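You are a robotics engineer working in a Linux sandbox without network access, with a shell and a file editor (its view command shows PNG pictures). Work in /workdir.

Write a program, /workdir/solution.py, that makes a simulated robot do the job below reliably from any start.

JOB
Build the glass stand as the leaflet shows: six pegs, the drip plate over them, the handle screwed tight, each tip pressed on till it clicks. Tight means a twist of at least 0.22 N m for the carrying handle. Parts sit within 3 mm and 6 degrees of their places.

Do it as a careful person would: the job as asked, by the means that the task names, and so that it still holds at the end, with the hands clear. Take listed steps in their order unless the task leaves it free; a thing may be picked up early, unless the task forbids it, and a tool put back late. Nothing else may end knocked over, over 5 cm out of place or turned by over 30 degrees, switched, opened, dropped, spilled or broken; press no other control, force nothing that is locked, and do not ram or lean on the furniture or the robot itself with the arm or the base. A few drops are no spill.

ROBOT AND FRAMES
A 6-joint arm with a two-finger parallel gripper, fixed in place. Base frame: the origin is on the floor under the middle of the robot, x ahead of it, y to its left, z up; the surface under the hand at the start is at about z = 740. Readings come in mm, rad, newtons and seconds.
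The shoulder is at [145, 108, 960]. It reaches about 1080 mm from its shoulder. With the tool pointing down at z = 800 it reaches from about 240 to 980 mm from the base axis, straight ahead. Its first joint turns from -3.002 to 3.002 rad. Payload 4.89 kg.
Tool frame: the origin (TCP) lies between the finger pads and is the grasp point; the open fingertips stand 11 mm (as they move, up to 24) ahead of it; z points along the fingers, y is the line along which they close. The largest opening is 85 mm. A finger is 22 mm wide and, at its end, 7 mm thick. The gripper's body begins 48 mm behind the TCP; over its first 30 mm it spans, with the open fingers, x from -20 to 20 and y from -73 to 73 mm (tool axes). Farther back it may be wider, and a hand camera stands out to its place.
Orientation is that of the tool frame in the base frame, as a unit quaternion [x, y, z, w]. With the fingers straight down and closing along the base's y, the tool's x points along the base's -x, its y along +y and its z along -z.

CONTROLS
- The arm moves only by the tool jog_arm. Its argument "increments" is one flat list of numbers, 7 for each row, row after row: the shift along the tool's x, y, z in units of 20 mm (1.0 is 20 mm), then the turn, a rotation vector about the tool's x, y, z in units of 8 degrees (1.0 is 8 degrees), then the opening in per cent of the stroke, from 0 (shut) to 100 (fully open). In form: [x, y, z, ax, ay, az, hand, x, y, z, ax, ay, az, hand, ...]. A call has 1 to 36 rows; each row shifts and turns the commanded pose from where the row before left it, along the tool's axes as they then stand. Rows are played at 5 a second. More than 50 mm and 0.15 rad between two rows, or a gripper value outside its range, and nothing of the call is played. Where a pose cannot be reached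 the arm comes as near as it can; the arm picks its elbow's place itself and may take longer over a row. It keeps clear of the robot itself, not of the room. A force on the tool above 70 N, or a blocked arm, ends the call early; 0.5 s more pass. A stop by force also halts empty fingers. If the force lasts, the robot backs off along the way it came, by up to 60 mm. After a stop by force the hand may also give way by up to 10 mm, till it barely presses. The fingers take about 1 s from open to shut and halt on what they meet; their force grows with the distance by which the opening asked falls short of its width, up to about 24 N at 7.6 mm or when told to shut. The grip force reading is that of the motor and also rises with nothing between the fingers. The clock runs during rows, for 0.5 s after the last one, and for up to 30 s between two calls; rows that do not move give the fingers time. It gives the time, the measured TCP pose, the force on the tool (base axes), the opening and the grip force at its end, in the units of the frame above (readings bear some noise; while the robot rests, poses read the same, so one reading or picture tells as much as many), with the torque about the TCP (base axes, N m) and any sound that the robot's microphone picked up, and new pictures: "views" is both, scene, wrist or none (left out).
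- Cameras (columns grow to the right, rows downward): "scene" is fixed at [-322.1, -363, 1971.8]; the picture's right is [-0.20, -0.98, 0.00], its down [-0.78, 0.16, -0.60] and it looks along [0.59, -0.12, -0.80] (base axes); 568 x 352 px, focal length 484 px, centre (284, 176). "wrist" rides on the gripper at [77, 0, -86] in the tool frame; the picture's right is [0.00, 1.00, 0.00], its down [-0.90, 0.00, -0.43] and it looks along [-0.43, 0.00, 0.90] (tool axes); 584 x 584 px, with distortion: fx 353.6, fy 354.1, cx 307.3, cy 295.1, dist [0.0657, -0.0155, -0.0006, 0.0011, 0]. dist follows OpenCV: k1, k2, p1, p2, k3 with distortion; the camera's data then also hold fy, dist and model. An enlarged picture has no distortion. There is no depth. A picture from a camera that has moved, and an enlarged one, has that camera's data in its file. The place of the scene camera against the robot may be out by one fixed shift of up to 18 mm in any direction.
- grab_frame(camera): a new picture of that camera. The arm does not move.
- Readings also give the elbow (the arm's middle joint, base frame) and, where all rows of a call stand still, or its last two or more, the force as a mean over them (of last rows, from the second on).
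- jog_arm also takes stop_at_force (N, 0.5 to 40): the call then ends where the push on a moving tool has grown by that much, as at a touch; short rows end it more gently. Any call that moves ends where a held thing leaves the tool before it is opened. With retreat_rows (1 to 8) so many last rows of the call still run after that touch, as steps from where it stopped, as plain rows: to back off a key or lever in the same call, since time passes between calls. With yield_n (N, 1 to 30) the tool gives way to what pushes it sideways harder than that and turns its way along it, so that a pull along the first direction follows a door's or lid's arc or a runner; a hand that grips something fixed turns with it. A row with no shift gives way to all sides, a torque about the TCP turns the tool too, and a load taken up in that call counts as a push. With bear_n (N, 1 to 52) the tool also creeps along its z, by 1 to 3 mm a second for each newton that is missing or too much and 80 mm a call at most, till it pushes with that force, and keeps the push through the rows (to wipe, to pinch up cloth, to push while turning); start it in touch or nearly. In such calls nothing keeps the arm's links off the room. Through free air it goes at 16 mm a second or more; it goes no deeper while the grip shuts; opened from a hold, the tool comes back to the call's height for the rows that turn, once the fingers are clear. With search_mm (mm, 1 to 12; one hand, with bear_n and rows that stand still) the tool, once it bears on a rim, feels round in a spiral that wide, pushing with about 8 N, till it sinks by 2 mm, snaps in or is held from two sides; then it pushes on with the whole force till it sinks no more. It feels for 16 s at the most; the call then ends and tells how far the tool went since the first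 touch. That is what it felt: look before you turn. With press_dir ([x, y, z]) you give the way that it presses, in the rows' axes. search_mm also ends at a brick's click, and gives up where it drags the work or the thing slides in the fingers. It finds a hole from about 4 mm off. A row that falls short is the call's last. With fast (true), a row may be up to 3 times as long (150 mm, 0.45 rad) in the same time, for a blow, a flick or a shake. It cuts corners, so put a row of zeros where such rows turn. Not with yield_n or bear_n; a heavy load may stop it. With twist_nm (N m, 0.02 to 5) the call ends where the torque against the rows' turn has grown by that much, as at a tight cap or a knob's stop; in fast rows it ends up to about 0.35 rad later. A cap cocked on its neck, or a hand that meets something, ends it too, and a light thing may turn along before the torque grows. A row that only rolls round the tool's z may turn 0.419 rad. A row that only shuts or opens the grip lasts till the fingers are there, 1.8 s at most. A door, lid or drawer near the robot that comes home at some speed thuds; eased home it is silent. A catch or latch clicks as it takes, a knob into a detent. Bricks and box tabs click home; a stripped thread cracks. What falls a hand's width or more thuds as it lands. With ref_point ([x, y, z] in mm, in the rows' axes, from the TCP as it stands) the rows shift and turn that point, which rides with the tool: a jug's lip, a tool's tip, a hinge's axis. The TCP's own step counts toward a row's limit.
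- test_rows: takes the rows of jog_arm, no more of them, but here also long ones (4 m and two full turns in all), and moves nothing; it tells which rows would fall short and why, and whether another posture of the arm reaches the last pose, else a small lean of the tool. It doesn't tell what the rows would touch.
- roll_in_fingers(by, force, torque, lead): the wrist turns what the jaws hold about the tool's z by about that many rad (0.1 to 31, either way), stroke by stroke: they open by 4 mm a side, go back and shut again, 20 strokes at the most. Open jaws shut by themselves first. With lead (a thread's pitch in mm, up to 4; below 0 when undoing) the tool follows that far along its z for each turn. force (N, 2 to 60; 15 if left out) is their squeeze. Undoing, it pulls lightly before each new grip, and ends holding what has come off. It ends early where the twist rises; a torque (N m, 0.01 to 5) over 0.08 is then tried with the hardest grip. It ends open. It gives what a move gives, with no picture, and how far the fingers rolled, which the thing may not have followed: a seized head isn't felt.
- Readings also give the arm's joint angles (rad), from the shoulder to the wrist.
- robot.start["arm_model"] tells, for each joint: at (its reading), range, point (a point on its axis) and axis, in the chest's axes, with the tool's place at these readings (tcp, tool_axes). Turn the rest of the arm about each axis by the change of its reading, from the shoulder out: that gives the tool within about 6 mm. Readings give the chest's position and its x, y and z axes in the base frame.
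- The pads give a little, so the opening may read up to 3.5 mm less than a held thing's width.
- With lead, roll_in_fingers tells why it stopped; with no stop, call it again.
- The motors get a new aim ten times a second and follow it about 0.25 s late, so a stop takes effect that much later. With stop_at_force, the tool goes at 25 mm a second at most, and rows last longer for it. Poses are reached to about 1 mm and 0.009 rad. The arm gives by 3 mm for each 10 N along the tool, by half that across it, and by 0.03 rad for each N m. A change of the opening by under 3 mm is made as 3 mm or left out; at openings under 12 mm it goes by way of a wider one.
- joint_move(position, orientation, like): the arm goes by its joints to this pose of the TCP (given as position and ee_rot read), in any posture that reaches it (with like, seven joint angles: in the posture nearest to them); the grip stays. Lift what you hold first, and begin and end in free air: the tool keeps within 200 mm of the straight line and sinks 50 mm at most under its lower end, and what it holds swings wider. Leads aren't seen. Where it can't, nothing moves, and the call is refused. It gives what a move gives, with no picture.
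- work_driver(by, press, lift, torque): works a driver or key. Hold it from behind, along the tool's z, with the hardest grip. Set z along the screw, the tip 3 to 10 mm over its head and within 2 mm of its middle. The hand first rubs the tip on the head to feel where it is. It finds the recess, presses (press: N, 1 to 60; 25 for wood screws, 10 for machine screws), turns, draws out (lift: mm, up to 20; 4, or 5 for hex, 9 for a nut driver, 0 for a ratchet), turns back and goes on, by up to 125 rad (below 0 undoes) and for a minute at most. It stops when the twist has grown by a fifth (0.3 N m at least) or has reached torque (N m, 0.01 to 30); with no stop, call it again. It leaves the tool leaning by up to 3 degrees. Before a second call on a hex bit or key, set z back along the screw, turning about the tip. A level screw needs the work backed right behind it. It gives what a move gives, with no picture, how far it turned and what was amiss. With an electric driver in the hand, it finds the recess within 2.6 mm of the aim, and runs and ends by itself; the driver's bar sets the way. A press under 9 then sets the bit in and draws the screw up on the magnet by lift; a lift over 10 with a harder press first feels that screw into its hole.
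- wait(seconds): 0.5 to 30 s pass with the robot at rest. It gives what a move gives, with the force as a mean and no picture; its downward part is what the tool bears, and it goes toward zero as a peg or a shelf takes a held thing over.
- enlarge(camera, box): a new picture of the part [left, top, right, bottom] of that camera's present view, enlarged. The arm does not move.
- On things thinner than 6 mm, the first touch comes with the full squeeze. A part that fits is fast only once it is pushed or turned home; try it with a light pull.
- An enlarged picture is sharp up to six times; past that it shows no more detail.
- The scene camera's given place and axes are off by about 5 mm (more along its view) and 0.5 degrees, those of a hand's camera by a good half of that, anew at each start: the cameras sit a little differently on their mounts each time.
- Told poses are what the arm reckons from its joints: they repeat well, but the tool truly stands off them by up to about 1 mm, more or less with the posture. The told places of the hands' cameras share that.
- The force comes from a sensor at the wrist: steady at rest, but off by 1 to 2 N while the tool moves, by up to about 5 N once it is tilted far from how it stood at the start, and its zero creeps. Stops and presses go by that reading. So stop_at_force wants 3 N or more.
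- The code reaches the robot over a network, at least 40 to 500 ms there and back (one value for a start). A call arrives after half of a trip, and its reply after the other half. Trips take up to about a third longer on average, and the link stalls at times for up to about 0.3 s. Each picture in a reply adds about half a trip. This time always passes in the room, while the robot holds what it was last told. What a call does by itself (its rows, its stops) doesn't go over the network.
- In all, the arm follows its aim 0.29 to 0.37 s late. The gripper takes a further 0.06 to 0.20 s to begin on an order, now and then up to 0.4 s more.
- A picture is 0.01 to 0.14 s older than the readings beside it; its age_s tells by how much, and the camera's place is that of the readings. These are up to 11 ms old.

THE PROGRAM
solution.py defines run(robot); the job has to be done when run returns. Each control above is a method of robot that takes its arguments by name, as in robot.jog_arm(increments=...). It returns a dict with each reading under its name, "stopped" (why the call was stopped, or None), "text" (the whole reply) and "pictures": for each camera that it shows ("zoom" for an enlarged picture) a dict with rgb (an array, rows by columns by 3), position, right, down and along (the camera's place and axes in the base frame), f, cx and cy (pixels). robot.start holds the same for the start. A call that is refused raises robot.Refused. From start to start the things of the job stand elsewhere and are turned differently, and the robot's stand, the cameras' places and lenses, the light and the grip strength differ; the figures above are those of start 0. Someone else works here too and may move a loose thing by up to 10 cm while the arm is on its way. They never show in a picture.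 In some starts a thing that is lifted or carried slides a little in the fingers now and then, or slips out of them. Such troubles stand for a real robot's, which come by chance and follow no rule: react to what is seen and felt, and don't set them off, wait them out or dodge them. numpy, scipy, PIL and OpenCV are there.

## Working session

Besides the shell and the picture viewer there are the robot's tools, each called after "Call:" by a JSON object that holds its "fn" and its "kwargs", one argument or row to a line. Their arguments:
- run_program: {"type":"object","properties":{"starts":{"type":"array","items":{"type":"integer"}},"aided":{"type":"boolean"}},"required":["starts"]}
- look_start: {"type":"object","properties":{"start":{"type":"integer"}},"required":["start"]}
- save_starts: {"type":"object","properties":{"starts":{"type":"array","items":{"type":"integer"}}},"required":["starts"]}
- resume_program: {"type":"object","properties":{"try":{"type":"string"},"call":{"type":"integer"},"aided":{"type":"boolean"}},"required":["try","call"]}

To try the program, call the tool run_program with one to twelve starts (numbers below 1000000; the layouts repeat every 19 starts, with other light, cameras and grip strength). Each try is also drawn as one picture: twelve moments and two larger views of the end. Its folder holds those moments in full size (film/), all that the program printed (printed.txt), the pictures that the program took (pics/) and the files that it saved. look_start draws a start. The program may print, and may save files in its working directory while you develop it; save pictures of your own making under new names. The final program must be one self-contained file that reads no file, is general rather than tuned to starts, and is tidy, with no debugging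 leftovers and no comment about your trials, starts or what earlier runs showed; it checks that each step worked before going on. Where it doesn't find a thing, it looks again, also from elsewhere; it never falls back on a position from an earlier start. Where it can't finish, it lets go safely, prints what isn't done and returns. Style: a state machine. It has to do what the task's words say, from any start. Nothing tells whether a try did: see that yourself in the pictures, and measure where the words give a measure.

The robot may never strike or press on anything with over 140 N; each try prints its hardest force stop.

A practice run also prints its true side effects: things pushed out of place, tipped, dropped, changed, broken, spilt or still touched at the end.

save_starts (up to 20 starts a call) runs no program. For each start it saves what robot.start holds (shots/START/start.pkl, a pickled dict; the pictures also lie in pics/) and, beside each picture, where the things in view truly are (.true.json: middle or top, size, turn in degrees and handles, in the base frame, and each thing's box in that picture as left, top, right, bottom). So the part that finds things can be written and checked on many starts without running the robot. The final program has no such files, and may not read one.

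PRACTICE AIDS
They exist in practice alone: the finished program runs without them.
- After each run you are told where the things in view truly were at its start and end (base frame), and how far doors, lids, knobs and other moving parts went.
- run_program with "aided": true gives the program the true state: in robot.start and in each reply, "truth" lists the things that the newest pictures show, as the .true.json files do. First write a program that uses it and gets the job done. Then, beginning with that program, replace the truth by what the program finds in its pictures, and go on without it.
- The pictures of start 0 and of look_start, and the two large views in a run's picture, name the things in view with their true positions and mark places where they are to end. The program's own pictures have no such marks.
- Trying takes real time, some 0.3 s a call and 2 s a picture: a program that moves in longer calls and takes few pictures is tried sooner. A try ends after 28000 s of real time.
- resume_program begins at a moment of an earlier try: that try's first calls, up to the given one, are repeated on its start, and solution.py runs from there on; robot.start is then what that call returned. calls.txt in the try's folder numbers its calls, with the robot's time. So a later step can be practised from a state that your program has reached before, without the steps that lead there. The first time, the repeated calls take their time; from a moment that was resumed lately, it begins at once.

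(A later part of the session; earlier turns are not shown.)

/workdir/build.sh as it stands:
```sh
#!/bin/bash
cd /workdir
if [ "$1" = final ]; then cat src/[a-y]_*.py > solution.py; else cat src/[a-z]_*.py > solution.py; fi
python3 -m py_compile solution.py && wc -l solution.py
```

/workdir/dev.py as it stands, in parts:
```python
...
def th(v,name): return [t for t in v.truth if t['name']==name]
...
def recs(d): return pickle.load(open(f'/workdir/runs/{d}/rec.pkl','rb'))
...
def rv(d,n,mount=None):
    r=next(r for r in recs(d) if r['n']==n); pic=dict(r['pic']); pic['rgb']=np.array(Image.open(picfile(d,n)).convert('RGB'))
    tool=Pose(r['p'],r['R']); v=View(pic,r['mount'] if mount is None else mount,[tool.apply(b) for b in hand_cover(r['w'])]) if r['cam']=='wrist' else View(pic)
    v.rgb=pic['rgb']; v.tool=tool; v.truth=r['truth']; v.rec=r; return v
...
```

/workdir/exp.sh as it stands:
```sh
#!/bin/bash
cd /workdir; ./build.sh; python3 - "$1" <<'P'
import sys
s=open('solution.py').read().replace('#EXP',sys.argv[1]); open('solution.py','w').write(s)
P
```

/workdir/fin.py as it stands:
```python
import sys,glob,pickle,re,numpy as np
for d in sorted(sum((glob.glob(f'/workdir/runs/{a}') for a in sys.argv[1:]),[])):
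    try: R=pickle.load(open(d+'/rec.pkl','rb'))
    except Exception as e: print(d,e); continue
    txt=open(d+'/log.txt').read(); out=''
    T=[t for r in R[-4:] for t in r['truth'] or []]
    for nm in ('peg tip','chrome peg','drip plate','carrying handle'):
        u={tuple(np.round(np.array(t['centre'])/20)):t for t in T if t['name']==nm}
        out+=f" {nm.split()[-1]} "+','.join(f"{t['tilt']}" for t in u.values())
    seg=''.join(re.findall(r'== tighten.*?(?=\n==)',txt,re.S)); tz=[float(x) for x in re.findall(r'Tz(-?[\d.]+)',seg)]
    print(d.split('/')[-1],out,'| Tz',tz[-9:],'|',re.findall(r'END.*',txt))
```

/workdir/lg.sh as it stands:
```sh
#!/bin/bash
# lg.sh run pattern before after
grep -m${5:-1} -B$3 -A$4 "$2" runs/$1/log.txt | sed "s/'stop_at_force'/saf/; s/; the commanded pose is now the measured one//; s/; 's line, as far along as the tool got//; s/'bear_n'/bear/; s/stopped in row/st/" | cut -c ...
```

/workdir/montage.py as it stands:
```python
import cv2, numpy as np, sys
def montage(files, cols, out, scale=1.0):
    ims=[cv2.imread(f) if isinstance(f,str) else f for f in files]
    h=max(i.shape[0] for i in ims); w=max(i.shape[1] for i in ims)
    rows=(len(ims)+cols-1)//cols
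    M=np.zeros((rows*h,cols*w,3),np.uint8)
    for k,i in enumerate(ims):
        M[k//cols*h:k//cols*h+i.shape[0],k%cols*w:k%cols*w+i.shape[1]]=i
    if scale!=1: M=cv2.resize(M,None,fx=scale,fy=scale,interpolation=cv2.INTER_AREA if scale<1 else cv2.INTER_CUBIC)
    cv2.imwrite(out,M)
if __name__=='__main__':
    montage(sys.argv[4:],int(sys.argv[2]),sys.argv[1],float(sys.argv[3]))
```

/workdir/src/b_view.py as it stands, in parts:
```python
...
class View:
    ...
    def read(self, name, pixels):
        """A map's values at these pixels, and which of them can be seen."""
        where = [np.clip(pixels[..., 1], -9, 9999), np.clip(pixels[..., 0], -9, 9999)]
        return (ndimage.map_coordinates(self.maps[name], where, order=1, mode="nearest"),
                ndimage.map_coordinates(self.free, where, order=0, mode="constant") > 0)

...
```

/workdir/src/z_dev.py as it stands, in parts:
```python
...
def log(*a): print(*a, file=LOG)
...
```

Call:
{"fn": "run_program", "kwargs": {
  "starts": [124,125,126,127,128,129,130,131,132,141]
}}

```text
start 124: the program ran to its end; ended at 739 s after 382 calls; force stops 0; side effects: none; picture: runs/023_start124/film.png
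truly, at the start (base frame, mm): chrome peg middle [434.0, -624.0, 813.0], turned -135.0 degrees; chrome peg middle [398.0, -660.0, 813.0], turned -135.0 degrees; chrome peg middle [363.0, -695.0, 813.0], turned -135.0 degrees; chrome peg middle [469.0, -660.0, 813.0], turned -135.0 degrees; chrome peg middle [434.0, -695.0, 813.0], turned -135.0 degrees; chrome peg middle [398.0, -730.0, 813.0], turned -135.0 degrees; drip plate middle [796.0, -284.0, 752.0], turned -46.0 degrees; carrying handle middle [604.0, -185.0, 758.0], turned -87.0 degrees; peg tip middle [528.0, -727.0, 750.0], turned -21.0 degrees; peg tip middle [384.0, -572.0, 750.0], turned 56.0 degrees; peg tip middle [361.0, -482.0, 750.0], turned -166.0 degrees; peg tip middle [272.0, -631.0, 750.0], turned 78.0 degrees; peg tip middle [425.0, -377.0, 750.0], turned 15.0 degrees; peg tip middle [171.0, -592.0, 750.0], turned -155.0 degrees; glass stand base middle [564.0, -465.0, 771.0], turned -135.0 degrees
truly, at the end (base frame, mm): chrome peg middle [628.0, -401.0, 813.0], turned -135.0 degrees; chrome peg middle [651.0, -488.0, 813.0], turned -135.0 degrees; chrome peg middle [587.0, -552.0, 813.0], turned -135.0 degrees; chrome peg middle [541.0, -379.0, 813.0], turned -135.0 degrees; chrome peg middle [477.0, -442.0, 813.0], turned -135.0 degrees; chrome peg middle [501.0, -528.0, 813.0], turned -135.0 degrees; drip plate middle [564.0, -465.0, 778.0], turned -75.0 degrees; carrying handle middle [564.0, -465.0, 865.0], turned -156.0 degrees; peg tip middle [501.0, -528.0, 878.0], turned 159.0 degrees; peg tip middle [628.0, -401.0, 878.0], turned 175.0 degrees; peg tip middle [587.0, -552.0, 878.0], turned 134.0 degrees; peg tip middle [541.0, -379.0, 878.0], turned 3.0 degrees; peg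 tip middle [651.0, -488.0, 878.0], turned 2.0 degrees; peg tip middle [477.0, -442.0, 878.0], turned -139.0 degrees
The glass stand is built.

start 125: the program ran to its end; ended at 729 s after 384 calls; force stops 0; side effects: none; picture: runs/023_start125/film.png
truly, at the start (base frame, mm): chrome peg middle [469.0, -518.0, 813.0], turned -135.0 degrees; chrome peg middle [433.0, -554.0, 813.0], turned -135.0 degrees; chrome peg middle [398.0, -589.0, 813.0], turned -135.0 degrees; chrome peg middle [504.0, -554.0, 813.0], turned -135.0 degrees; chrome peg middle [469.0, -589.0, 813.0], turned -135.0 degrees; chrome peg middle [433.0, -624.0, 813.0], turned -135.0 degrees; drip plate middle [862.0, -133.0, 752.0], turned 64.0 degrees; carrying handle middle [537.0, -212.0, 758.0], turned -5.0 degrees; peg tip middle [413.0, -333.0, 750.0], turned 123.0 degrees; peg tip middle [550.0, -530.0, 750.0], turned -89.0 degrees; peg tip middle [592.0, -639.0, 750.0], turned -51.0 degrees; peg tip middle [410.0, -251.0, 750.0], turned 53.0 degrees; peg tip middle [689.0, -484.0, 750.0], turned 32.0 degrees; peg tip middle [530.0, -715.0, 750.0], turned -57.0 degrees; glass stand base middle [600.0, -359.0, 771.0], turned -135.0 degrees
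truly, at the end (base frame, mm): chrome peg middle [663.0, -296.0, 813.0], turned -135.0 degrees; chrome peg middle [686.0, -383.0, 813.0], turned -135.0 degrees; chrome peg middle [622.0, -446.0, 813.0], turned -135.0 degrees; chrome peg middle [576.0, -272.0, 813.0], turned -136.0 degrees; chrome peg middle [512.0, -336.0, 813.0], turned -135.0 degrees; chrome peg middle [535.0, -423.0, 813.0], turned -135.0 degrees; drip plate middle [599.0, -360.0, 778.0], turned 45.0 degrees; carrying handle middle [599.0, -360.0, 865.0], turned 105.0 degrees; peg tip middle [663.0, -296.0, 878.0], turned -116.0 degrees; peg tip middle [622.0, -446.0, 878.0], turned 166.0 degrees; peg tip middle [576.0, -272.0, 878.0], turned -127.0 degrees; peg tip middle [535.0, -423.0, 878.0], turned -127.0 degrees; peg tip middle [686.0, -383.0, 878.0], turned -88.0 degrees; peg tip middle [512.0, -336.0, 878.0], turned -41.0 degrees
The glass stand is built.

start 126: the program ran to its end; ended at 741 s after 388 calls; force stops 0; side effects: none; picture: runs/023_start126/film.png
truly, at the start (base frame, mm): chrome peg middle [363.0, -554.0, 813.0], turned -135.0 degrees; chrome peg middle [328.0, -589.0, 813.0], turned -135.0 degrees; chrome peg middle [292.0, -624.0, 813.0], turned -135.0 degrees; chrome peg middle [398.0, -589.0, 813.0], turned -135.0 degrees; chrome peg middle [363.0, -624.0, 813.0], turned -135.0 degrees; chrome peg middle [328.0, -660.0, 813.0], turned -135.0 degrees; drip plate middle [653.0, -159.0, 752.0], turned -147.0 degrees; carrying handle middle [278.0, -466.0, 758.0], turned 80.0 degrees; peg tip middle [443.0, -710.0, 750.0], turned -45.0 degrees; peg tip middle [371.0, -247.0, 750.0], turned -177.0 degrees; peg tip middle [211.0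, -549.0, 750.0], turned 38.0 degrees; peg tip middle [151.0, -515.0, 750.0], turned -85.0 degrees; peg tip middle [168.0, -401.0, 750.0], turned 146.0 degrees; peg tip middle [324.0, -325.0, 750.0], turned 84.0 degrees
truly, at the end (base frame, mm): chrome peg middle [557.0, -331.0, 813.0], turned -135.0 degrees; chrome peg middle [581.0, -418.0, 813.0], turned -135.0 degrees; chrome peg middle [517.0, -481.0, 813.0], turned -135.0 degrees; chrome peg middle [470.0, -307.0, 813.0], turned -136.0 degrees; chrome peg middle [407.0, -371.0, 813.0], turned -135.0 degrees; chrome peg middle [430.0, -458.0, 813.0], turned -135.0 degrees; drip plate middle [493.0, -394.0, 778.0], turned -135.0 degrees; carrying handle middle [494.0, -394.0, 865.0], turned -169.0 degrees; peg tip middle [557.0, -331.0, 878.0], turned 61.0 degrees; peg tip middle [517.0, -481.0, 878.0], turned 124.0 degrees; peg tip middle [430.0, -458.0, 878.0], turned -121.0 degrees; peg tip middle [407.0, -371.0, 878.0], turned -70.0 degrees; peg tip middle [470.0, -307.0, 878.0], turned 73.0 degrees; peg tip middle [580.0, -418.0, 878.0], turned 54.0 degrees
fetch: the fingers closed to 0.0 mm on the tip
The glass stand is built.

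start 127: the program ran to its end; ended at 736 s after 377 calls; force stops 0; side effects: none; picture: runs/023_start127/film.png
truly, at the start (base frame, mm): chrome peg middle [363.0, -554.0, 813.0], turned -135.0 degrees; chrome peg middle [328.0, -589.0, 813.0], turned -135.0 degrees; chrome peg middle [292.0, -624.0, 813.0], turned -135.0 degrees; chrome peg middle [398.0, -589.0, 813.0], turned -135.0 degrees; chrome peg middle [363.0, -624.0, 813.0], turned -135.0 degrees; chrome peg middle [328.0, -660.0, 813.0], turned -135.0 degrees; drip plate middle [716.0, -102.0, 752.0], turned -179.0 degrees; carrying handle middle [563.0, -238.0, 815.0], turned -143.0 degrees; peg tip middle [450.0, -180.0, 750.0], turned -21.0 degrees; peg tip middle [217.0, -670.0, 750.0], turned -156.0 degrees; peg tip middle [325.0, -262.0, 750.0], turned 48.0 degrees; peg tip middle [155.0, -527.0, 750.0], turned 61.0 degrees; peg tip middle [292.0, -417.0, 750.0], turned 125.0 degrees; peg tip middle [161.0, -593.0, 750.0], turned -128.0 degrees
truly, at the end (base frame, mm): chrome peg middle [557.0, -331.0, 813.0], turned -135.0 degrees; chrome peg middle [581.0, -418.0, 813.0], turned -135.0 degrees; chrome peg middle [517.0, -481.0, 813.0], turned -135.0 degrees; chrome peg middle [470.0, -308.0, 813.0], turned -125.0 degrees; chrome peg middle [406.0, -371.0, 813.0], turned -135.0 degrees; chrome peg middle [430.0, -458.0, 813.0], turned -135.0 degrees; drip plate middle [493.0, -394.0, 778.0], turned 165.0 degrees; carrying handle middle [494.0, -394.0, 865.0], turned -142.0 degrees; peg tip middle [557.0, -331.0, 878.0], turned 101.0 degrees; peg tip middle [406.0, -371.0, 878.0], turned -139.0 degrees; peg tip middle [517.0, -481.0, 878.0], turned -12.0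 degrees; peg tip middle [430.0, -458.0, 878.0], turned -118.0 degrees; peg tip middle [581.0, -418.0, 878.0], turned 96.0 degrees; peg tip middle [470.0, -308.0, 878.0], turned 171.0 degrees
The glass stand is built.

start 128: the program ran to its end; ended at 771 s after 373 calls; force stops 0; side effects: none; picture: runs/023_start128/film.png
truly, at the start (base frame, mm): chrome peg middle [434.0, -553.0, 813.0], turned -135.0 degrees; chrome peg middle [398.0, -589.0, 813.0], turned -135.0 degrees; chrome peg middle [363.0, -624.0, 813.0], turned -135.0 degrees; chrome peg middle [469.0, -589.0, 813.0], turned -135.0 degrees; chrome peg middle [434.0, -624.0, 813.0], turned -135.0 degrees; chrome peg middle [398.0, -660.0, 813.0], turned -135.0 degrees; drip plate middle [783.0, -129.0, 752.0], turned -50.0 degrees; carrying handle middle [696.0, -282.0, 758.0], turned 107.0 degrees; peg tip middle [233.0, -513.0, 750.0], turned 150.0 degrees; peg tip middle [317.0, -471.0, 750.0], turned 40.0 degrees; peg tip middle [303.0, -364.0, 750.0], turned -167.0 degrees; peg tip middle [548.0, -595.0, 750.0], turned 168.0 degrees; peg tip middle [394.0, -276.0, 750.0], turned 105.0 degrees; peg tip middle [282.0, -418.0, 750.0], turned -72.0 degrees; glass stand base middle [564.0, -394.0, 771.0], turned -135.0 degrees
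truly, at the end (base frame, mm): chrome peg middle [628.0, -331.0, 813.0], turned -135.0 degrees; chrome peg middle [651.0, -418.0, 813.0], turned -135.0 degrees; chrome peg middle [588.0, -481.0, 813.0], turned -135.0 degrees; chrome peg middle [541.0, -307.0, 813.0], turned -135.0 degrees; chrome peg middle [477.0, -371.0, 813.0], turned -135.0 degrees; chrome peg middle [501.0, -458.0, 813.0], turned -135.0 degrees; drip plate middle [564.0, -394.0, 778.0], turned -75.0 degrees; carrying handle middle [564.0, -394.0, 865.0], turned -163.0 degrees; peg tip middle [477.0, -371.0, 878.0], turned 165.0 degrees; peg tip middle [628.0, -331.0, 878.0], turned 160.0 degrees; peg tip middle [501.0, -458.0, 878.0], turned 13.0 degrees; peg tip middle [651.0, -418.0, 878.0], turned 138.0 degrees; peg tip middle [588.0, -481.0, 878.0], turned 45.0 degrees; peg tip middle [541.0, -307.0, 878.0], turned -147.0 degrees
The glass stand is built.

start 129: the program ran to its end; ended at 762 s after 377 calls; force stops 0; side effects: none; picture: runs/023_start129/film.png
truly, at the start (base frame, mm): chrome peg middle [434.0, -624.0, 813.0], turned -135.0 degrees; chrome peg middle [398.0, -660.0, 813.0], turned -135.0 degrees; chrome peg middle [363.0, -695.0, 813.0], turned -135.0 degrees; chrome peg middle [469.0, -660.0, 813.0], turned -135.0 degrees; chrome peg middle [434.0, -695.0, 813.0], turned -135.0 degrees; chrome peg middle [398.0, -730.0, 813.0], turned -135.0 degrees; drip plate middle [775.0, -157.0, 752.0], turned 126.0 degrees; carrying handle middle [515.0, -266.0, 758.0], turned 87.0 degrees; peg tip middle [218.0, -656.0, 750.0], turned -126.0 degrees; peg tip middle [346.0, -417.0, 750.0], turned -156.0 degrees; peg tip middle [262.0, -554.0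, 750.0], turned -144.0 degrees; peg tip middle [607.0, -640.0, 750.0], turned -14.0 degrees; peg tip middle [501.0, -728.0, 750.0], turned -173.0 degrees; peg tip middle [279.0, -674.0, 750.0], turned 45.0 degrees
truly, at the end (base frame, mm): chrome peg middle [628.0, -402.0, 813.0], turned -135.0 degrees; chrome peg middle [651.0, -488.0, 813.0], turned -135.0 degrees; chrome peg middle [588.0, -552.0, 813.0], turned -135.0 degrees; chrome peg middle [541.0, -378.0, 813.0], turned -135.0 degrees; chrome peg middle [478.0, -442.0, 813.0], turned -135.0 degrees; chrome peg middle [501.0, -529.0, 813.0], turned -135.0 degrees; drip plate middle [564.0, -466.0, 778.0], turned 105.0 degrees; carrying handle middle [564.0, -465.0, 865.0], turned -177.0 degrees; peg tip middle [478.0, -442.0, 878.0], turned -112.0 degrees; peg tip middle [588.0, -552.0, 878.0], turned 144.0 degrees; peg tip middle [501.0, -529.0, 878.0], turned 35.0 degrees; peg tip middle [651.0, -488.0, 878.0], turned -43.0 degrees; peg tip middle [628.0, -402.0, 878.0], turned -54.0 degrees; peg tip middle [541.0, -378.0, 878.0], turned -30.0 degrees
The glass stand is built.

start 130: the program ran to its end; ended at 800 s after 381 calls; force stops 0; side effects: none; picture: runs/023_start130/film.png
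truly, at the start (base frame, mm): chrome peg middle [433.0, -554.0, 813.0], turned -135.0 degrees; chrome peg middle [398.0, -589.0, 813.0], turned -135.0 degrees; chrome peg middle [363.0, -624.0, 813.0], turned -135.0 degrees; chrome peg middle [469.0, -589.0, 813.0], turned -135.0 degrees; chrome peg middle [433.0, -624.0, 813.0], turned -135.0 degrees; chrome peg middle [398.0, -660.0, 813.0], turned -135.0 degrees; drip plate middle [745.0, -101.0, 752.0], turned 148.0 degrees; carrying handle middle [459.0, -207.0, 758.0], turned 86.0 degrees; peg tip middle [420.0, -726.0, 750.0], turned -106.0 degrees; peg tip middle [228.0, -447.0, 750.0], turned -14.0 degrees; peg tip middle [688.0, -511.0, 750.0], turned -92.0 degrees; peg tip middle [367.0, -397.0, 750.0], turned -64.0 degrees; peg tip middle [428.0, -492.0, 750.0], turned -33.0 degrees; peg tip middle [492.0, -702.0, 750.0], turned -170.0 degrees; glass stand base middle [564.0, -395.0, 771.0], turned -135.0 degrees
truly, at the end (base frame, mm): chrome peg middle [628.0, -331.0, 813.0], turned -135.0 degrees; chrome peg middle [651.0, -417.0, 813.0], turned -135.0 degrees; chrome peg middle [587.0, -481.0, 813.0], turned -135.0 degrees; chrome peg middle [541.0, -307.0, 813.0], turned -135.0 degrees; chrome peg middle [478.0, -371.0, 813.0], turned -135.0 degrees; chrome peg middle [500.0, -458.0, 813.0], turned -135.0 degrees; drip plate middle [565.0, -394.0, 778.0], turned 165.0 degrees; carrying handle middle [564.0, -394.0, 865.0], turned -158.0 degrees; peg tip middle [477.0, -371.0, 878.0], turned -76.0 degrees; peg tip middle [541.0, -307.0, 878.0], turned -92.0 degrees; peg tip middle [587.0, -481.0, 878.0], turned 177.0 degrees; peg tip middle [628.0, -331.0, 878.0], turned 57.0 degrees;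 peg tip middle [651.0, -418.0, 878.0], turned -126.0 degrees; peg tip middle [500.0, -458.0, 878.0], turned 10.0 degrees
The glass stand is built.

start 131: the program ran to its end; ended at 776 s after 381 calls; force stops 0; side effects: none; picture: runs/023_start131/film.png
truly, at the start (base frame, mm): chrome peg middle [469.0, -589.0, 813.0], turned -135.0 degrees; chrome peg middle [433.0, -624.0, 813.0], turned -135.0 degrees; chrome peg middle [398.0, -660.0, 813.0], turned -135.0 degrees; chrome peg middle [504.0, -624.0, 813.0], turned -135.0 degrees; chrome peg middle [469.0, -660.0, 813.0], turned -135.0 degrees; chrome peg middle [433.0, -695.0, 813.0], turned -135.0 degrees; drip plate middle [870.0, -203.0, 752.0], turned -128.0 degrees; carrying handle middle [392.0, -332.0, 758.0], turned 23.0 degrees; peg tip middle [217.0, -643.0, 750.0], turned -92.0 degrees; peg tip middle [447.0, -493.0, 750.0], turned 57.0 degrees; peg tip middle [589.0, -652.0, 750.0], turned 38.0 degrees; peg tip middle [621.0, -245.0, 750.0], turned 0.0 degrees; peg tip middle [322.0, -556.0, 750.0], turned 69.0 degrees; peg tip middle [250.0, -480.0, 750.0], turned -25.0 degrees
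truly, at the end (base frame, mm): chrome peg middle [664.0, -366.0, 813.0], turned -135.0 degrees; chrome peg middle [687.0, -453.0, 813.0], turned -135.0 degrees; chrome peg middle [623.0, -517.0, 813.0], turned -135.0 degrees; chrome peg middle [577.0, -343.0, 813.0], turned -135.0 degrees; chrome peg middle [513.0, -407.0, 813.0], turned -135.0 degrees; chrome peg middle [536.0, -493.0, 813.0], turned -135.0 degrees; drip plate middle [601.0, -430.0, 778.0], turned -135.0 degrees; carrying handle middle [600.0, -430.0, 865.0], turned 74.0 degrees; peg tip middle [513.0, -407.0, 878.0], turned -78.0 degrees; peg tip middle [687.0, -453.0, 878.0], turned 27.0 degrees; peg tip middle [664.0, -366.0, 878.0], turned 157.0 degrees; peg tip middle [623.0, -517.0, 878.0], turned -59.0 degrees; peg tip middle [536.0, -493.0, 878.0], turned -111.0 degrees; peg tip middle [577.0, -343.0, 878.0], turned -100.0 degrees
The glass stand is built.

start 132: the program ran to its end; ended at 745 s after 385 calls; force stops 0; side effects: none; picture: runs/023_start132/film.png
truly, at the start (base frame, mm): chrome peg middle [327.0, -589.0, 813.0], turned -135.0 degrees; chrome peg middle [292.0, -624.0, 813.0], turned -135.0 degrees; chrome peg middle [257.0, -660.0, 813.0], turned -135.0 degrees; chrome peg middle [363.0, -624.0, 813.0], turned -135.0 degrees; chrome peg middle [327.0, -660.0, 813.0], turned -135.0 degrees; chrome peg middle [292.0, -695.0, 813.0], turned -135.0 degrees; drip plate middle [722.0, -214.0, 752.0], turned 57.0 degrees; carrying handle middle [550.0, -152.0, 758.0], turned 48.0 degrees; peg tip middle [423.0, -252.0, 750.0], turned 146.0 degrees; peg tip middle [401.0, -777.0, 750.0], turned -78.0 degrees; peg tip middle [430.0, -734.0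, 750.0], turned -12.0 degrees; peg tip middle [165.0, -741.0, 750.0], turned -100.0 degrees; peg tip middle [69.0, -522.0, 750.0], turned -30.0 degrees; peg tip middle [151.0, -659.0, 750.0], turned 14.0 degrees; glass stand base middle [458.0, -430.0, 771.0], turned -135.0 degrees; leaflet middle [686.0, -630.0, 873.0], turned -129.0 degrees
truly, at the end (base frame, mm): chrome peg middle [522.0, -366.0, 813.0], turned -135.0 degrees; chrome peg middle [545.0, -453.0, 813.0], turned -135.0 degrees; chrome peg middle [481.0, -517.0, 813.0], turned -135.0 degrees; chrome peg middle [435.0, -343.0, 813.0], turned -135.0 degrees; chrome peg middle [371.0, -407.0, 813.0], turned -135.0 degrees; chrome peg middle [394.0, -494.0, 813.0], turned -135.0 degrees; drip plate middle [459.0, -430.0, 778.0], turned 45.0 degrees; carrying handle middle [458.0, -430.0, 865.0], turned -179.0 degrees; peg tip middle [545.0, -453.0, 878.0], turned 111.0 degrees; peg tip middle [522.0, -366.0, 878.0], turned 41.0 degrees; peg tip middle [481.0, -517.0, 878.0], turned -97.0 degrees; peg tip middle [371.0, -407.0, 878.0], turned -71.0 degrees; peg tip middle [435.0, -343.0, 878.0], turned -119.0 degrees; peg tip middle [394.0, -494.0, 878.0], turned -166.0 degrees
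The glass stand is built.

start 141: the program ran to its end; ended at 724 s after 374 calls; force stops 0; side effects: none; picture: runs/023_start141/film.png
truly, at the start (base frame, mm): chrome peg middle [328.0, -518.0, 813.0], turned -135.0 degrees; chrome peg middle [292.0, -554.0, 813.0], turned -135.0 degrees; chrome peg middle [257.0, -589.0, 813.0], turned -135.0 degrees; chrome peg middle [363.0, -554.0, 813.0], turned -135.0 degrees; chrome peg middle [328.0, -589.0, 813.0], turned -135.0 degrees; chrome peg middle [292.0, -624.0, 813.0], turned -135.0 degrees; drip plate middle [610.0, -76.0, 752.0], turned -155.0 degrees; carrying handle middle [371.0, -207.0, 758.0], turned -1.0 degrees; peg tip middle [70.0, -588.0, 750.0], turned 72.0 degrees; peg tip middle [340.0, -683.0, 750.0], turned -137.0 degrees; peg tip middle [300.0, -288.0, 750.0], turned 171.0 degrees; peg tip middle [333.0, -446.0, 750.0], turned -72.0 degrees; peg tip middle [264.0, -336.0, 750.0], turned 29.0 degrees; peg tip middle [293.0, -402.0, 750.0], turned 53.0 degrees; glass stand base middle [458.0, -359.0, 771.0], turned -135.0 degrees; leaflet middle [657.0, -585.0, 873.0], turned -136.0 degrees
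truly, at the end (base frame, mm): chrome peg middle [522.0, -296.0, 813.0], turned -134.0 degrees; chrome peg middle [545.0, -382.0, 813.0], turned -135.0 degrees; chrome peg middle [482.0, -446.0, 813.0], turned -135.0 degrees; chrome peg middle [435.0, -272.0, 813.0], turned -135.0 degrees; chrome peg middle [371.0, -336.0, 813.0], turned -135.0 degrees; chrome peg middle [395.0, -423.0, 813.0], turned -134.0 degrees; drip plate middle [458.0, -359.0, 778.0], turned -135.0 degrees; carrying handle middle [458.0, -359.0, 865.0], turned 89.0 degrees; peg tip middle [371.0, -336.0, 878.0], turned 89.0 degrees; peg tip middle [435.0, -272.0, 878.0], turned 148.0 degrees; peg tip middle [522.0, -296.0, 878.0], turned -68.0 degrees; peg tip middle [545.0, -382.0, 878.0], turned -147.0 degrees; peg tip middle [395.0, -423.0, 878.0], turned -152.0 degrees; peg tip middle [482.0, -446.0, 878.0], turned -7.0 degrees
The glass stand is built.
```

```bash
cd /workdir && python3 fin.py '023_*' '020_*' | sed 's/ tip .*| Tz/ Tz/' | cut -c1-150; cp -r src old/src_1800; ./exp.sh "DROPS=[('drip plate',1,50,0.15,0),('handle',1,30,0,0),('tip',2,110,0.4,0),('tip',5,190,0.85,0)]"
```

```text
020_start114  Tz [0.22, 0.26, 0.34, 0.44, 0.0, -0.01, 0.0, 0.0, 0.0] | ['END troubles 0 calls 367 clock 770.9 cpu 19']
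020_start115  Tz [0.03, -0.42, 0.42, 0.48, -0.02, -0.01, -0.02, -0.01, 0.0] | ['END troubles 1 calls 394 clock 842.3 cpu 22']
020_start116  Tz [0.39, 0.5, 0.0, -0.02, -0.01, -0.01, -0.02, 0.0, 0.01] | ['END troubles 0 calls 363 clock 711.4 cpu 19']
020_start117  Tz [0.31, 0.35, 0.45, 0.01, 0.0, 0.01, -0.01, 0.0, 0.03] | ['END troubles 0 calls 370 clock 784.0 cpu 20']
020_start118  Tz [0.28, 0.35, 0.41, 0.51, 0.01, -0.01, 0.0, 0.0, 0.02] | ['END troubles 0 calls 382 clock 785.3 cpu 20']
020_start119  Tz [-0.01, -0.01, -0.29, 0.47, -0.01, -0.01, -0.01, -0.01, -0.03] | ['END troubles 0 calls 371 clock 785.7 cpu 19']
020_start120  Tz [0.28, 0.34, 0.44, 0.49, 0.01, 0.0, 0.01, 0.01, 0.03] | ['END troubles 0 calls 378 clock 786.8 cpu 20']
020_start121  Tz [0.01, 0.01, -0.37, 0.47, 0.02, 0.0, 0.01, 0.01, 0.02] | ['END troubles 0 calls 364 clock 733.5 cpu 19']
020_start122  Tz [0.44, 0.55, 0.05, 0.02, 0.02, 0.02, 0.03, 0.01, 0.05] | ['END troubles 3 calls 430 clock 938.2 cpu 27']
020_start123  Tz [0.25, 0.3, 0.37, 0.44, 0.02, -0.01, 0.02, 0.02, 0.03] | ['END troubles 0 calls 385 clock 748.7 cpu 19']
023_start124  Tz [0.43, 0.56, 0.01, -0.02, 0.0, 0.02, 0.0, 0.02, 0.04] | ['END troubles 0 calls 382 clock 739.3 cpu 18']
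023_start125  Tz [0.36, 0.48, 0.0, -0.02, 0.0, 0.01, 0.01, 0.01, 0.0] | ['END troubles 0 calls 384 clock 728.6 cpu 18']
023_start126  Tz [0.27, 0.34, 0.42, 0.5, -0.02, -0.03, -0.02, -0.01, 0.0] | ['END troubles 1 calls 388 clock 741.2 cpu 19']
023_start127  Tz [0.27, 0.12, 0.28, 0.43, -0.01, -0.01, 0.0, 0.0, 0.0] | ['END troubles 0 calls 377 clock 735.5 cpu 19']
023_start128  Tz [0.32, 0.41, 0.42, 0.52, 0.01, -0.01, 0.03, 0.02, 0.02] | ['END troubles 0 calls 373 clock 771.1 cpu 18']
023_start129  Tz [-0.3, 0.43, 0.0, -0.01, 0.0, 0.0, 0.0, 0.0, 0.02] | ['END troubles 0 calls 377 clock 761.8 cpu 18']
023_start130  Tz [0.25, 0.29, 0.35, 0.45, -0.02, 0.01, 0.02, 0.02, 0.02] | ['END troubles 0 calls 381 clock 799.8 cpu 24']
023_start131  Tz [0.28, 0.33, 0.35, 0.43, -0.02, -0.02, -0.02, -0.03, 0.01] | ['END troubles 0 calls 381 clock 776.1 cpu 18']
023_start132  Tz [0.37, 0.46, 0.03, 0.01, 0.04, 0.04, 0.03, 0.02, 0.04] | ['END troubles 0 calls 385 clock 745.3 cpu 21']
023_start141  Tz [0.41, 0.49, -0.01, 0.0, 0.01, 0.0, 0.01, 0.0, 0.0] | ['END troubles 0 calls 374 clock 724.3 cpu 18']
1695 solution.py
```

Call:
{"fn": "run_program", "kwargs": {
  "starts": [150,151,152,153,154,155],
  "aided": true
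}}

```text
start 150: the program ran to its end; ended at 2240 s after 1018 calls; force stops 0; side effects: none; picture: runs/024_start150/film.png
truly, at the start (base frame, mm): chrome peg middle [469.0, -589.0, 813.0], turned -135.0 degrees; chrome peg middle [434.0, -624.0, 813.0], turned -135.0 degrees; chrome peg middle [398.0, -660.0, 813.0], turned -135.0 degrees; chrome peg middle [504.0, -624.0, 813.0], turned -135.0 degrees; chrome peg middle [469.0, -660.0, 813.0], turned -135.0 degrees; chrome peg middle [434.0, -695.0, 813.0], turned -135.0 degrees; drip plate middle [870.0, -203.0, 752.0], turned -128.0 degrees; carrying handle middle [392.0, -332.0, 758.0], turned 23.0 degrees; peg tip middle [218.0, -643.0, 750.0], turned -92.0 degrees; peg tip middle [448.0, -493.0, 750.0], turned 57.0 degrees; peg tip middle [590.0, -651.0, 750.0], turned 38.0 degrees; peg tip middle [621.0, -245.0, 750.0], turned 0.0 degrees; peg tip middle [323.0, -556.0, 750.0], turned 69.0 degrees; peg tip middle [250.0, -480.0, 750.0], turned -25.0 degrees; glass stand base middle [600.0, -430.0, 771.0], turned -135.0 degrees
truly, at the end (base frame, mm): chrome peg middle [663.0, -366.0, 813.0], turned -135.0 degrees; chrome peg middle [687.0, -453.0, 813.0], turned -135.0 degrees; chrome peg middle [623.0, -517.0, 813.0], turned -135.0 degrees; chrome peg middle [576.0, -343.0, 813.0], turned -135.0 degrees; chrome peg middle [513.0, -407.0, 813.0], turned -134.0 degrees; chrome peg middle [536.0, -494.0, 813.0], turned -135.0 degrees; drip plate middle [600.0, -430.0, 778.0], turned -135.0 degrees; carrying handle middle [600.0, -430.0, 865.0], turned 33.0 degrees; peg tip middle [536.0, -494.0, 878.0], turned 117.0 degrees; peg tip middle [687.0, -453.0, 878.0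], turned 27.0 degrees; peg tip middle [623.0, -517.0, 878.0], turned -53.0 degrees; peg tip middle [623.0, -352.0, 780.0], turned 1.0 degrees; peg tip middle [664.0, -366.0, 878.0], turned -170.0 degrees; peg tip middle [576.0, -343.0, 878.0], turned 126.0 degrees
set_plate: test drop
set_down: test drop
set_tip: test drop
set_tip: test drop
fetch: there is no room to take the tip
set_down: the arm did not get where it was sent (stopped in row 11: the held thing left the tool; the commanded pose is now the measured one)
fetch: the views of the tip do not agree
fetch: the views of the tip do not agree
fetch: the views of the tip do not agree
fetch: the views of the tip do not agree
fetch: the views of the tip do not agree
choose: no tip was found
fetch: there is no room to take the tip
choose: no tip was found
choose: no tip was found
choose: no tip was found
choose: no tip was found
choose: no tip was found
choose: no tip was found
choose: no tip was found
Not done: 1 x tip.

start 151: the program ran to its end; ended at 1777 s after 1083 calls; force stops 0; side effects: none; picture: runs/024_start151/film.png
truly, at the start (base frame, mm): chrome peg middle [327.0, -589.0, 813.0], turned -135.0 degrees; chrome peg middle [292.0, -624.0, 813.0], turned -135.0 degrees; chrome peg middle [257.0, -660.0, 813.0], turned -135.0 degrees; chrome peg middle [363.0, -624.0, 813.0], turned -135.0 degrees; chrome peg middle [327.0, -660.0, 813.0], turned -135.0 degrees; chrome peg middle [292.0, -695.0, 813.0], turned -135.0 degrees; drip plate middle [722.0, -214.0, 752.0], turned 57.0 degrees; carrying handle middle [550.0, -152.0, 758.0], turned 48.0 degrees; peg tip middle [423.0, -252.0, 750.0], turned 146.0 degrees; peg tip middle [401.0, -777.0, 750.0], turned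 -78.0 degrees; peg tip middle [430.0, -734.0, 750.0], turned -12.0 degrees; peg tip middle [165.0, -741.0, 750.0], turned -100.0 degrees; peg tip middle [69.0, -522.0, 750.0], turned -30.0 degrees; peg tip middle [151.0, -659.0, 750.0], turned 14.0 degrees; glass stand base middle [458.0, -430.0, 771.0], turned -135.0 degrees; leaflet middle [686.0, -630.0, 873.0], turned -129.0 degrees
truly, at the end (base frame, mm): chrome peg middle [522.0, -366.0, 813.0], turned -135.0 degrees; chrome peg middle [545.0, -453.0, 813.0], turned -135.0 degrees; chrome peg middle [482.0, -517.0, 813.0], turned -134.0 degrees; chrome peg middle [435.0, -343.0, 813.0], turned -135.0 degrees; chrome peg middle [371.0, -407.0, 813.0], turned -135.0 degrees; chrome peg middle [394.0, -494.0, 813.0], turned -135.0 degrees; drip plate middle [459.0, -431.0, 778.0], turned 45.0 degrees; carrying handle middle [458.0, -430.0, 865.0], turned 72.0 degrees; peg tip middle [545.0, -453.0, 878.0], turned 115.0 degrees; peg tip middle [482.0, -517.0, 878.0], turned -169.0 degrees; peg tip middle [389.0, -558.0, 752.0], turned -39.0 degrees; peg tip middle [435.0, -343.0, 878.0], turned 140.0 degrees; peg tip middle [394.0, -494.0, 878.0], turned -142.0 degrees; peg tip middle [522.0, -366.0, 878.0], turned 134.0 degrees; glass stand base middle [458.0, -430.0, 771.0], turned -135.0 degrees
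set_plate: test drop
set_down: test drop
set_tip: test drop
set_tip: test drop
fetch: there is no room to take the tip
fetch: there is no room to take the tip
survey: there is no clear way
survey: there is no clear way
survey: there is no clear way
survey: there is no clear way
survey: there is no clear way
survey: there is no clear way
survey: there is no clear way
survey: there is no clear way
survey: there is no clear way
survey: there is no clear way
survey: there is no clear way
survey: there is no clear way
survey: there is no clear way
survey: there is no clear way
Not done: 1 x tip.

start 152: the program ran to its end; ended at 1904 s after 1073 calls; force stops 0; side effects: none; picture: runs/024_start152/film.png
truly, at the start (base frame, mm): chrome peg middle [363.0, -624.0, 813.0], turned -135.0 degrees; chrome peg middle [328.0, -660.0, 813.0], turned -135.0 degrees; chrome peg middle [292.0, -695.0, 813.0], turned -135.0 degrees; chrome peg middle [398.0, -660.0, 813.0], turned -135.0 degrees; chrome peg middle [363.0, -695.0, 813.0], turned -135.0 degrees; chrome peg middle [328.0, -730.0, 813.0], turned -135.0 degrees; drip plate middle [831.0, -278.0, 752.0], turned -35.0 degrees; carrying handle middle [649.0, -358.0, 758.0], turned -30.0 degrees; peg tip middle [273.0, -464.0, 750.0], turned -64.0 degrees; peg tip middle [247.0, -573.0, 750.0], turned 100.0 degrees; peg tip middle [373.0, -560.0, 750.0], turned 111.0 degrees; peg tip middle [393.0, -345.0, 750.0], turned -33.0 degrees; peg tip middle [316.0, -806.0, 750.0], turned -97.0 degrees; peg tip middle [213.0, -474.0, 750.0], turned -151.0 degrees
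truly, at the end (base frame, mm): chrome peg middle [557.0, -402.0, 813.0], turned -135.0 degrees; chrome peg middle [581.0, -489.0, 813.0], turned -135.0 degrees; chrome peg middle [517.0, -552.0, 813.0], turned -135.0 degrees; chrome peg middle [470.0, -379.0, 813.0], turned -135.0 degrees; chrome peg middle [407.0, -442.0, 813.0], turned -135.0 degrees; chrome peg middle [430.0, -529.0, 813.0], turned -135.0 degrees; drip plate middle [493.0, -466.0, 778.0], turned -15.0 degrees; carrying handle middle [494.0, -465.0, 865.0], turned 14.0 degrees; peg tip middle [273.0, -464.0, 750.0], turned -64.0 degrees; peg tip middle [247.0, -573.0, 750.0], turned 100.0 degrees; peg tip middle [581.0, -489.0, 878.0], turned 51.0 degrees; peg tip middle [443.0, -428.0, 780.0], turned -26.0 degrees; peg tip middle [316.0, -806.0, 750.0], turned -97.0 degrees; peg tip middle [213.0, -474.0, 750.0], turned -151.0 degrees; glass stand base middle [494.0, -465.0, 771.0], turned -135.0 degrees
set_plate: test drop
set_down: test drop
set_tip: test drop
survey: there is no clear way
survey: there is no clear way
survey: there is no clear way
survey: there is no clear way
survey: there is no clear way
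survey: there is no clear way
survey: there is no clear way
survey: there is no clear way
survey: there is no clear way
survey: there is no clear way
survey: there is no clear way
survey: there is no clear way
survey: there is no clear way
survey: there is no clear way
survey: there is no clear way
survey: there is no clear way
survey: there is no clear way
Not done: 5 x tip.

start 153: the program ran to its end; ended at 1962 s after 1143 calls; force stops 0; side effects: none; picture: runs/024_start153/film.png
truly, at the start (base frame, mm): chrome peg middle [398.0, -589.0, 813.0], turned -135.0 degrees; chrome peg middle [363.0, -624.0, 813.0], turned -135.0 degrees; chrome peg middle [327.0, -660.0, 813.0], turned -135.0 degrees; chrome peg middle [433.0, -624.0, 813.0], turned -135.0 degrees; chrome peg middle [398.0, -660.0, 813.0], turned -135.0 degrees; chrome peg middle [363.0, -695.0, 813.0], turned -135.0 degrees; drip plate middle [744.0, -129.0, 752.0], turned -173.0 degrees; carrying handle middle [319.0, -473.0, 758.0], turned 172.0 degrees; peg tip middle [434.0, -810.0, 750.0], turned 89.0 degrees; peg tip middle [578.0, -224.0, 750.0], turned 43.0 degrees; peg tip middle [501.0, -607.0, 750.0], turned -137.0 degrees; peg tip middle [213.0, -505.0, 750.0], turned 112.0 degrees; peg tip middle [154.0, -523.0, 750.0], turned 124.0 degrees; peg tip middle [501.0, -711.0, 750.0], turned -30.0 degrees
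truly, at the end (base frame, mm): chrome peg middle [592.0, -366.0, 813.0], turned -135.0 degrees; chrome peg middle [616.0, -453.0, 813.0], turned -135.0 degrees; chrome peg middle [552.0, -516.0, 813.0], turned -135.0 degrees; chrome peg middle [505.0, -343.0, 813.0], turned -135.0 degrees; chrome peg middle [442.0, -406.0, 813.0], turned -135.0 degrees; chrome peg middle [465.0, -493.0, 813.0], turned -135.0 degrees; drip plate middle [528.0, -429.0, 778.0], turned 165.0 degrees; carrying handle middle [529.0, -430.0, 865.0], turned 151.0 degrees; peg tip middle [505.0, -343.0, 878.0], turned 14.0 degrees; peg tip middle [568.0, -342.0, 780.0], turned 42.0 degrees; peg tip middle [615.0, -453.0, 878.0], turned -168.0 degrees; peg tip middle [592.0, -366.0, 878.0], turned -127.0 degrees; peg tip middle [465.0, -493.0, 878.0], turned 105.0 degrees; peg tip middle [552.0, -516.0, 878.0], turned -105.0 degrees
set_plate: test drop
set_down: test drop
set_tip: test drop
set_tip: test drop
choose: no tip was found
choose: no tip was found
choose: no tip was found
choose: no tip was found
choose: no tip was found
choose: no tip was found
choose: no tip was found
choose: no tip was found
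choose: no tip was found
choose: no tip was found
choose: no tip was found
choose: no tip was found
choose: no tip was found
choose: no tip was found
choose: no tip was found
choose: no tip was found
Not done: 1 x tip.

start 154: the program ran to its end; ended at 1677 s after 859 calls; force stops 0; side effects: none; picture: runs/024_start154/film.png
truly, at the start (base frame, mm): chrome peg middle [434.0, -624.0, 813.0], turned -135.0 degrees; chrome peg middle [398.0, -660.0, 813.0], turned -135.0 degrees; chrome peg middle [363.0, -695.0, 813.0], turned -135.0 degrees; chrome peg middle [469.0, -660.0, 813.0], turned -135.0 degrees; chrome peg middle [434.0, -695.0, 813.0], turned -135.0 degrees; chrome peg middle [398.0, -730.0, 813.0], turned -135.0 degrees; drip plate middle [748.0, -276.0, 752.0], turned 139.0 degrees; carrying handle middle [457.0, -274.0, 752.0], turned -133.0 degrees; peg tip middle [425.0, -350.0, 750.0], turned -82.0 degrees; peg tip middle [296.0, -515.0, 750.0], turned -138.0 degrees; peg tip middle [302.0, -575.0, 750.0], turned 94.0 degrees; peg tip middle [353.0, -530.0, 750.0], turned 85.0 degrees; peg tip middle [424.0, -546.0, 750.0], turned -119.0 degrees; peg tip middle [265.0, -658.0, 750.0], turned -173.0 degrees
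truly, at the end (base frame, mm): chrome peg middle [628.0, -401.0, 813.0], turned -135.0 degrees; chrome peg middle [651.0, -488.0, 813.0], turned -135.0 degrees; chrome peg middle [588.0, -552.0, 813.0], turned -135.0 degrees; chrome peg middle [541.0, -378.0, 813.0], turned -135.0 degrees; chrome peg middle [477.0, -442.0, 813.0], turned -135.0 degrees; chrome peg middle [501.0, -529.0, 813.0], turned -135.0 degrees; drip plate middle [564.0, -464.0, 778.0], turned 165.0 degrees; carrying handle middle [445.0, -267.0, 751.0], turned 89.0 degrees; peg tip middle [425.0, -350.0, 750.0], turned -82.0 degrees; peg tip middle [296.0, -515.0, 750.0], turned -138.0 degrees; peg tip middle [302.0, -575.0, 750.0], turned 94.0 degrees; peg tip middle [353.0, -530.0, 750.0], turned 85.0 degrees; peg tip middle [424.0, -546.0, 750.0], turned -119.0 degrees; peg tip middle [265.0, -658.0, 750.0], turned -173.0 degrees
set_plate: test drop
set_down: test drop
fetch: there is no room to take the handle
choose: no handle was found
fetch: the handle is no longer where it was seen
fetch: there is no room to take the handle
fetch: there is no room to take the handle
choose: no handle was found
choose: no handle was found
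choose: no handle was found
fetch: there is no room to take the handle
fetch: there is no room to take the handle
fetch: there is no room to take the handle
fetch: there is no room to take the handle
fetch: there is no room to take the handle
choose: no handle was found
fetch: there is no room to take the handle
choose: no handle was found
fetch: there is no room to take the handle
fetch: there is no room to take the handle
Not done: 1 x handle, 6 x tip.

start 155: the program ran to its end; ended at 1669 s after 865 calls; force stops 0; side effects: none; picture: runs/024_start155/film.png
truly, at the start (base frame, mm): chrome peg middle [434.0, -624.0, 813.0], turned -135.0 degrees; chrome peg middle [398.0, -660.0, 813.0], turned -135.0 degrees; chrome peg middle [363.0, -695.0, 813.0], turned -135.0 degrees; chrome peg middle [469.0, -660.0, 813.0], turned -135.0 degrees; chrome peg middle [434.0, -695.0, 813.0], turned -135.0 degrees; chrome peg middle [398.0, -730.0, 813.0], turned -135.0 degrees; drip plate middle [862.0, -249.0, 752.0], turned 86.0 degrees; carrying handle middle [737.0, -409.0, 758.0], turned 131.0 degrees; peg tip middle [591.0, -654.0, 750.0], turned 40.0 degrees; peg tip middle [392.0, -564.0, 750.0], turned 102.0 degrees; peg tip middle [540.0, -287.0, 750.0], turned 163.0 degrees; peg tip middle [272.0, -748.0, 750.0], turned -75.0 degrees; peg tip middle [329.0, -617.0, 750.0], turned 19.0 degrees; peg tip middle [293.0, -455.0, 750.0], turned -116.0 degrees; glass stand base middle [564.0, -465.0, 771.0], turned -135.0 degrees
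truly, at the end (base frame, mm): chrome peg middle [628.0, -401.0, 813.0], turned -135.0 degrees; chrome peg middle [651.0, -488.0, 813.0], turned -135.0 degrees; chrome peg middle [588.0, -552.0, 813.0], turned -135.0 degrees; chrome peg middle [541.0, -378.0, 813.0], turned -135.0 degrees; chrome peg middle [478.0, -442.0, 813.0], turned -135.0 degrees; chrome peg middle [501.0, -528.0, 813.0], turned -135.0 degrees; drip plate middle [906.0, -336.0, 752.0], turned 86.0 degrees; carrying handle middle [737.0, -409.0, 758.0], turned 131.0 degrees; peg tip middle [591.0, -654.0, 750.0], turned 40.0 degrees; peg tip middle [392.0, -564.0, 750.0], turned 102.0 degrees; peg tip middle [540.0, -287.0, 750.0], turned 163.0 degrees; peg tip middle [272.0, -748.0, 750.0], turned -75.0 degrees; peg tip middle [329.0, -617.0, 750.0], turned 19.0 degrees; peg tip middle [293.0, -455.0, 750.0], turned -116.0 degrees
fetch: the fingers closed to 0.0 mm on the drip plate
fetch: there is no clear way
fetch: there is no clear way
fetch: there is no clear way
fetch: there is no clear way
fetch: there is no clear way
fetch: there is no clear way
fetch: there is no clear way
fetch: there is no clear way
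fetch: there is no clear way
fetch: there is no clear way
fetch: there is no clear way
fetch: there is no clear way
fetch: there is no clear way
fetch: there is no clear way
fetch: there is no clear way
fetch: there is no clear way
fetch: there is no clear way
fetch: there is no clear way
fetch: there is no clear way
Not done: 1 x drip plate, 1 x handle, 6 x tip.
```

```bash
cd /workdir; W=230 ./lg.sh 024_start155 "TROUBLE fetch there is no clear" 6 1; echo; grep -n "loose\|TROUBLE\|TEST DROP" runs/024_start154/log.txt | sed -n 5,16p | sed "s/fitted.*'tip': \[\]} //; s/('tip'[^)]*),* *//g" | cut -c1-200; echo; W=330 ./lg.sh 024_start152 "TROUBLE survey" 8 0
```

```text
  #165 [285.5] 14r g100  p[408.6, -571.1, 1097.7] F[0.3, 0.8, -0.1] Tz0.01 w84.8 j6 -1.852 
  #166 pic
  #168 [289.3] 14r g100  p[194.6, -674.5, 1098.0] F[0.1, 1.2, 1.0] Tz0.0 w84.8 j6 -1.855 
  #169 pic
  fitted {'peg': [0, 1, 2, 3, 4, 5], 'drip plate': [], 'handle': [], 'tip': []} loose [('drip plate', 909, -338, 752, 0), ('handle', 738, -409, 762, 90), ('tip', 274, -749, 750, 0), ('tip', 331, -618, 750, 0), ('tip', 394, -564, 7
== fetch #169 [289.3] drip plate[ 909. -338.  752.]
!! TROUBLE fetch there is no clear way
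== recover #169 [289.3] 

179:  loose [('drip plate', 719, -302, 751, 0), ('handle', 455, -274, 755, 85), ] missing [] base [ 563.61 -464.33  739.36]  cpu 3.0
210:  loose [('handle', 455, -274, 755, 85), ] missing [] base [ 563.62 -464.33  739.36]  cpu 2.2
224:TEST DROP handle 1 30 0 0
225:!! TROUBLE set_down test drop
248:  loose [('handle', 1183, -451, 757, 91), ] missing [] base [ 563.62 -464.33  739.36]  cpu 5.1
250:!! TROUBLE fetch there is no room to take the handle
282:  loose [] missing ['handle'] base [ 563.62 -464.32  739.36]  cpu 9.3
283:!! TROUBLE choose no handle was found
296:  loose [('handle', 893, -80, 815, 0), ] missing [] base [ 563.63 -464.32  739.36]  cpu 2.2
302:!! TROUBLE fetch the handle is no longer where it was seen
325:  loose [('handle', 1182, -447, 756, 89), ] missing [] base [ 563.63 -464.32  739.36]  cpu 5.0
327:!! TROUBLE fetch there is no room to take the handle

  #376 [780.3] 16r g100  p[229.0, -454.2, 1099.8] F[0.4, -0.1, -0.2] Tz0.01 w85.0 j6 -1.962 
  #377 pic
  #378 TEST would fall short: row 3, 4, 5, 6 (row 3: the arm would meet the robot's body; short by 48.0 mm and 0.087 rad; no clear posture reaches the last pose from here; it does with the tool turned by [0.035, 0.262, 0.0] rad about the base axes)
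  #379 TEST would fall short: row 3, 4, 5, 6 (row 3: the arm would meet the robot's body; short by 80.0 mm and 0.175 rad; no clear posture reaches the last pose from here; it does with the tool turned by [0.035, 0.262, 0.0] rad about the base axes)
  #380 TEST would fall short: row 3, 4, 5, 6 (row 3: the arm would meet the robot's body; short by 37.0 mm and 0.07 rad; no clear posture reaches the last pose from here; it does with the tool turned by [-0.157, 0.209, 0.0] rad about the base axes)
  #381 TEST would fall short: row 3, 4, 5, 6 (row 3: the arm would meet the robot's body; short by 126.0 mm and 0.262 rad; no clear posture reaches the last pose from here; it does with the tool turned by [0.419, 0.314, 0.0] rad about the base axes)
  #382 TEST would fall short: row 4, 5, 6, 7 (row 4: the arm would meet the robot's body; short by 45.0 mm and 0.087 rad; no clear posture reaches the last pose from here; it does with the tool turned by [-0.157, 0.209, 0.0] rad about the base axes)
  #383 TEST would fall short: row 4, 5, 6, 7 (row 4: the arm would meet the robot's body; short by 97.0 mm and 0.157 rad; no clear posture reaches the last pose from here; it does with the tool turned by [0.035, 0.262, 0.0] rad about the base axes)
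!! TROUBLE survey there is no clear way
```

```bash
cd /workdir && cat > t53.py <<'P'
from dev import *
d='024_start154'
R=recs(d); txt=open(f'runs/{d}/log.txt').read()
import re
n=int(re.search(r'TEST DROP handle.*?#(\d+)',txt,re.S).group(1))
S=[r['n'] for r in R if r['n']>n and r['state']=='survey'][:4]; print(S)
ims=[]
for k in S[:2]:
    v=rv(d,k); t=th(v,'carrying handle'); print(t)
    ims.append(v.rgb[...,::-1])
cv2.imwrite('v1.png',np.hstack(ims))
P
python3 t53.py
```

```text
[213, 216, 219, 222]
[{'name': 'carrying handle', 'centre': [445.0, -267.0, 751.0], 'size': [36.0, 36.0, 151.0], 'yaw': 89.0, 'tilt': 83, 'foot_top_z': [721.0, 782.0]}]
[{'name': 'carrying handle', 'centre': [445.0, -267.0, 751.0], 'size': [36.0, 36.0, 151.0], 'yaw': 89.0, 'tilt': 83, 'foot_top_z': [721.0, 782.0]}]
```

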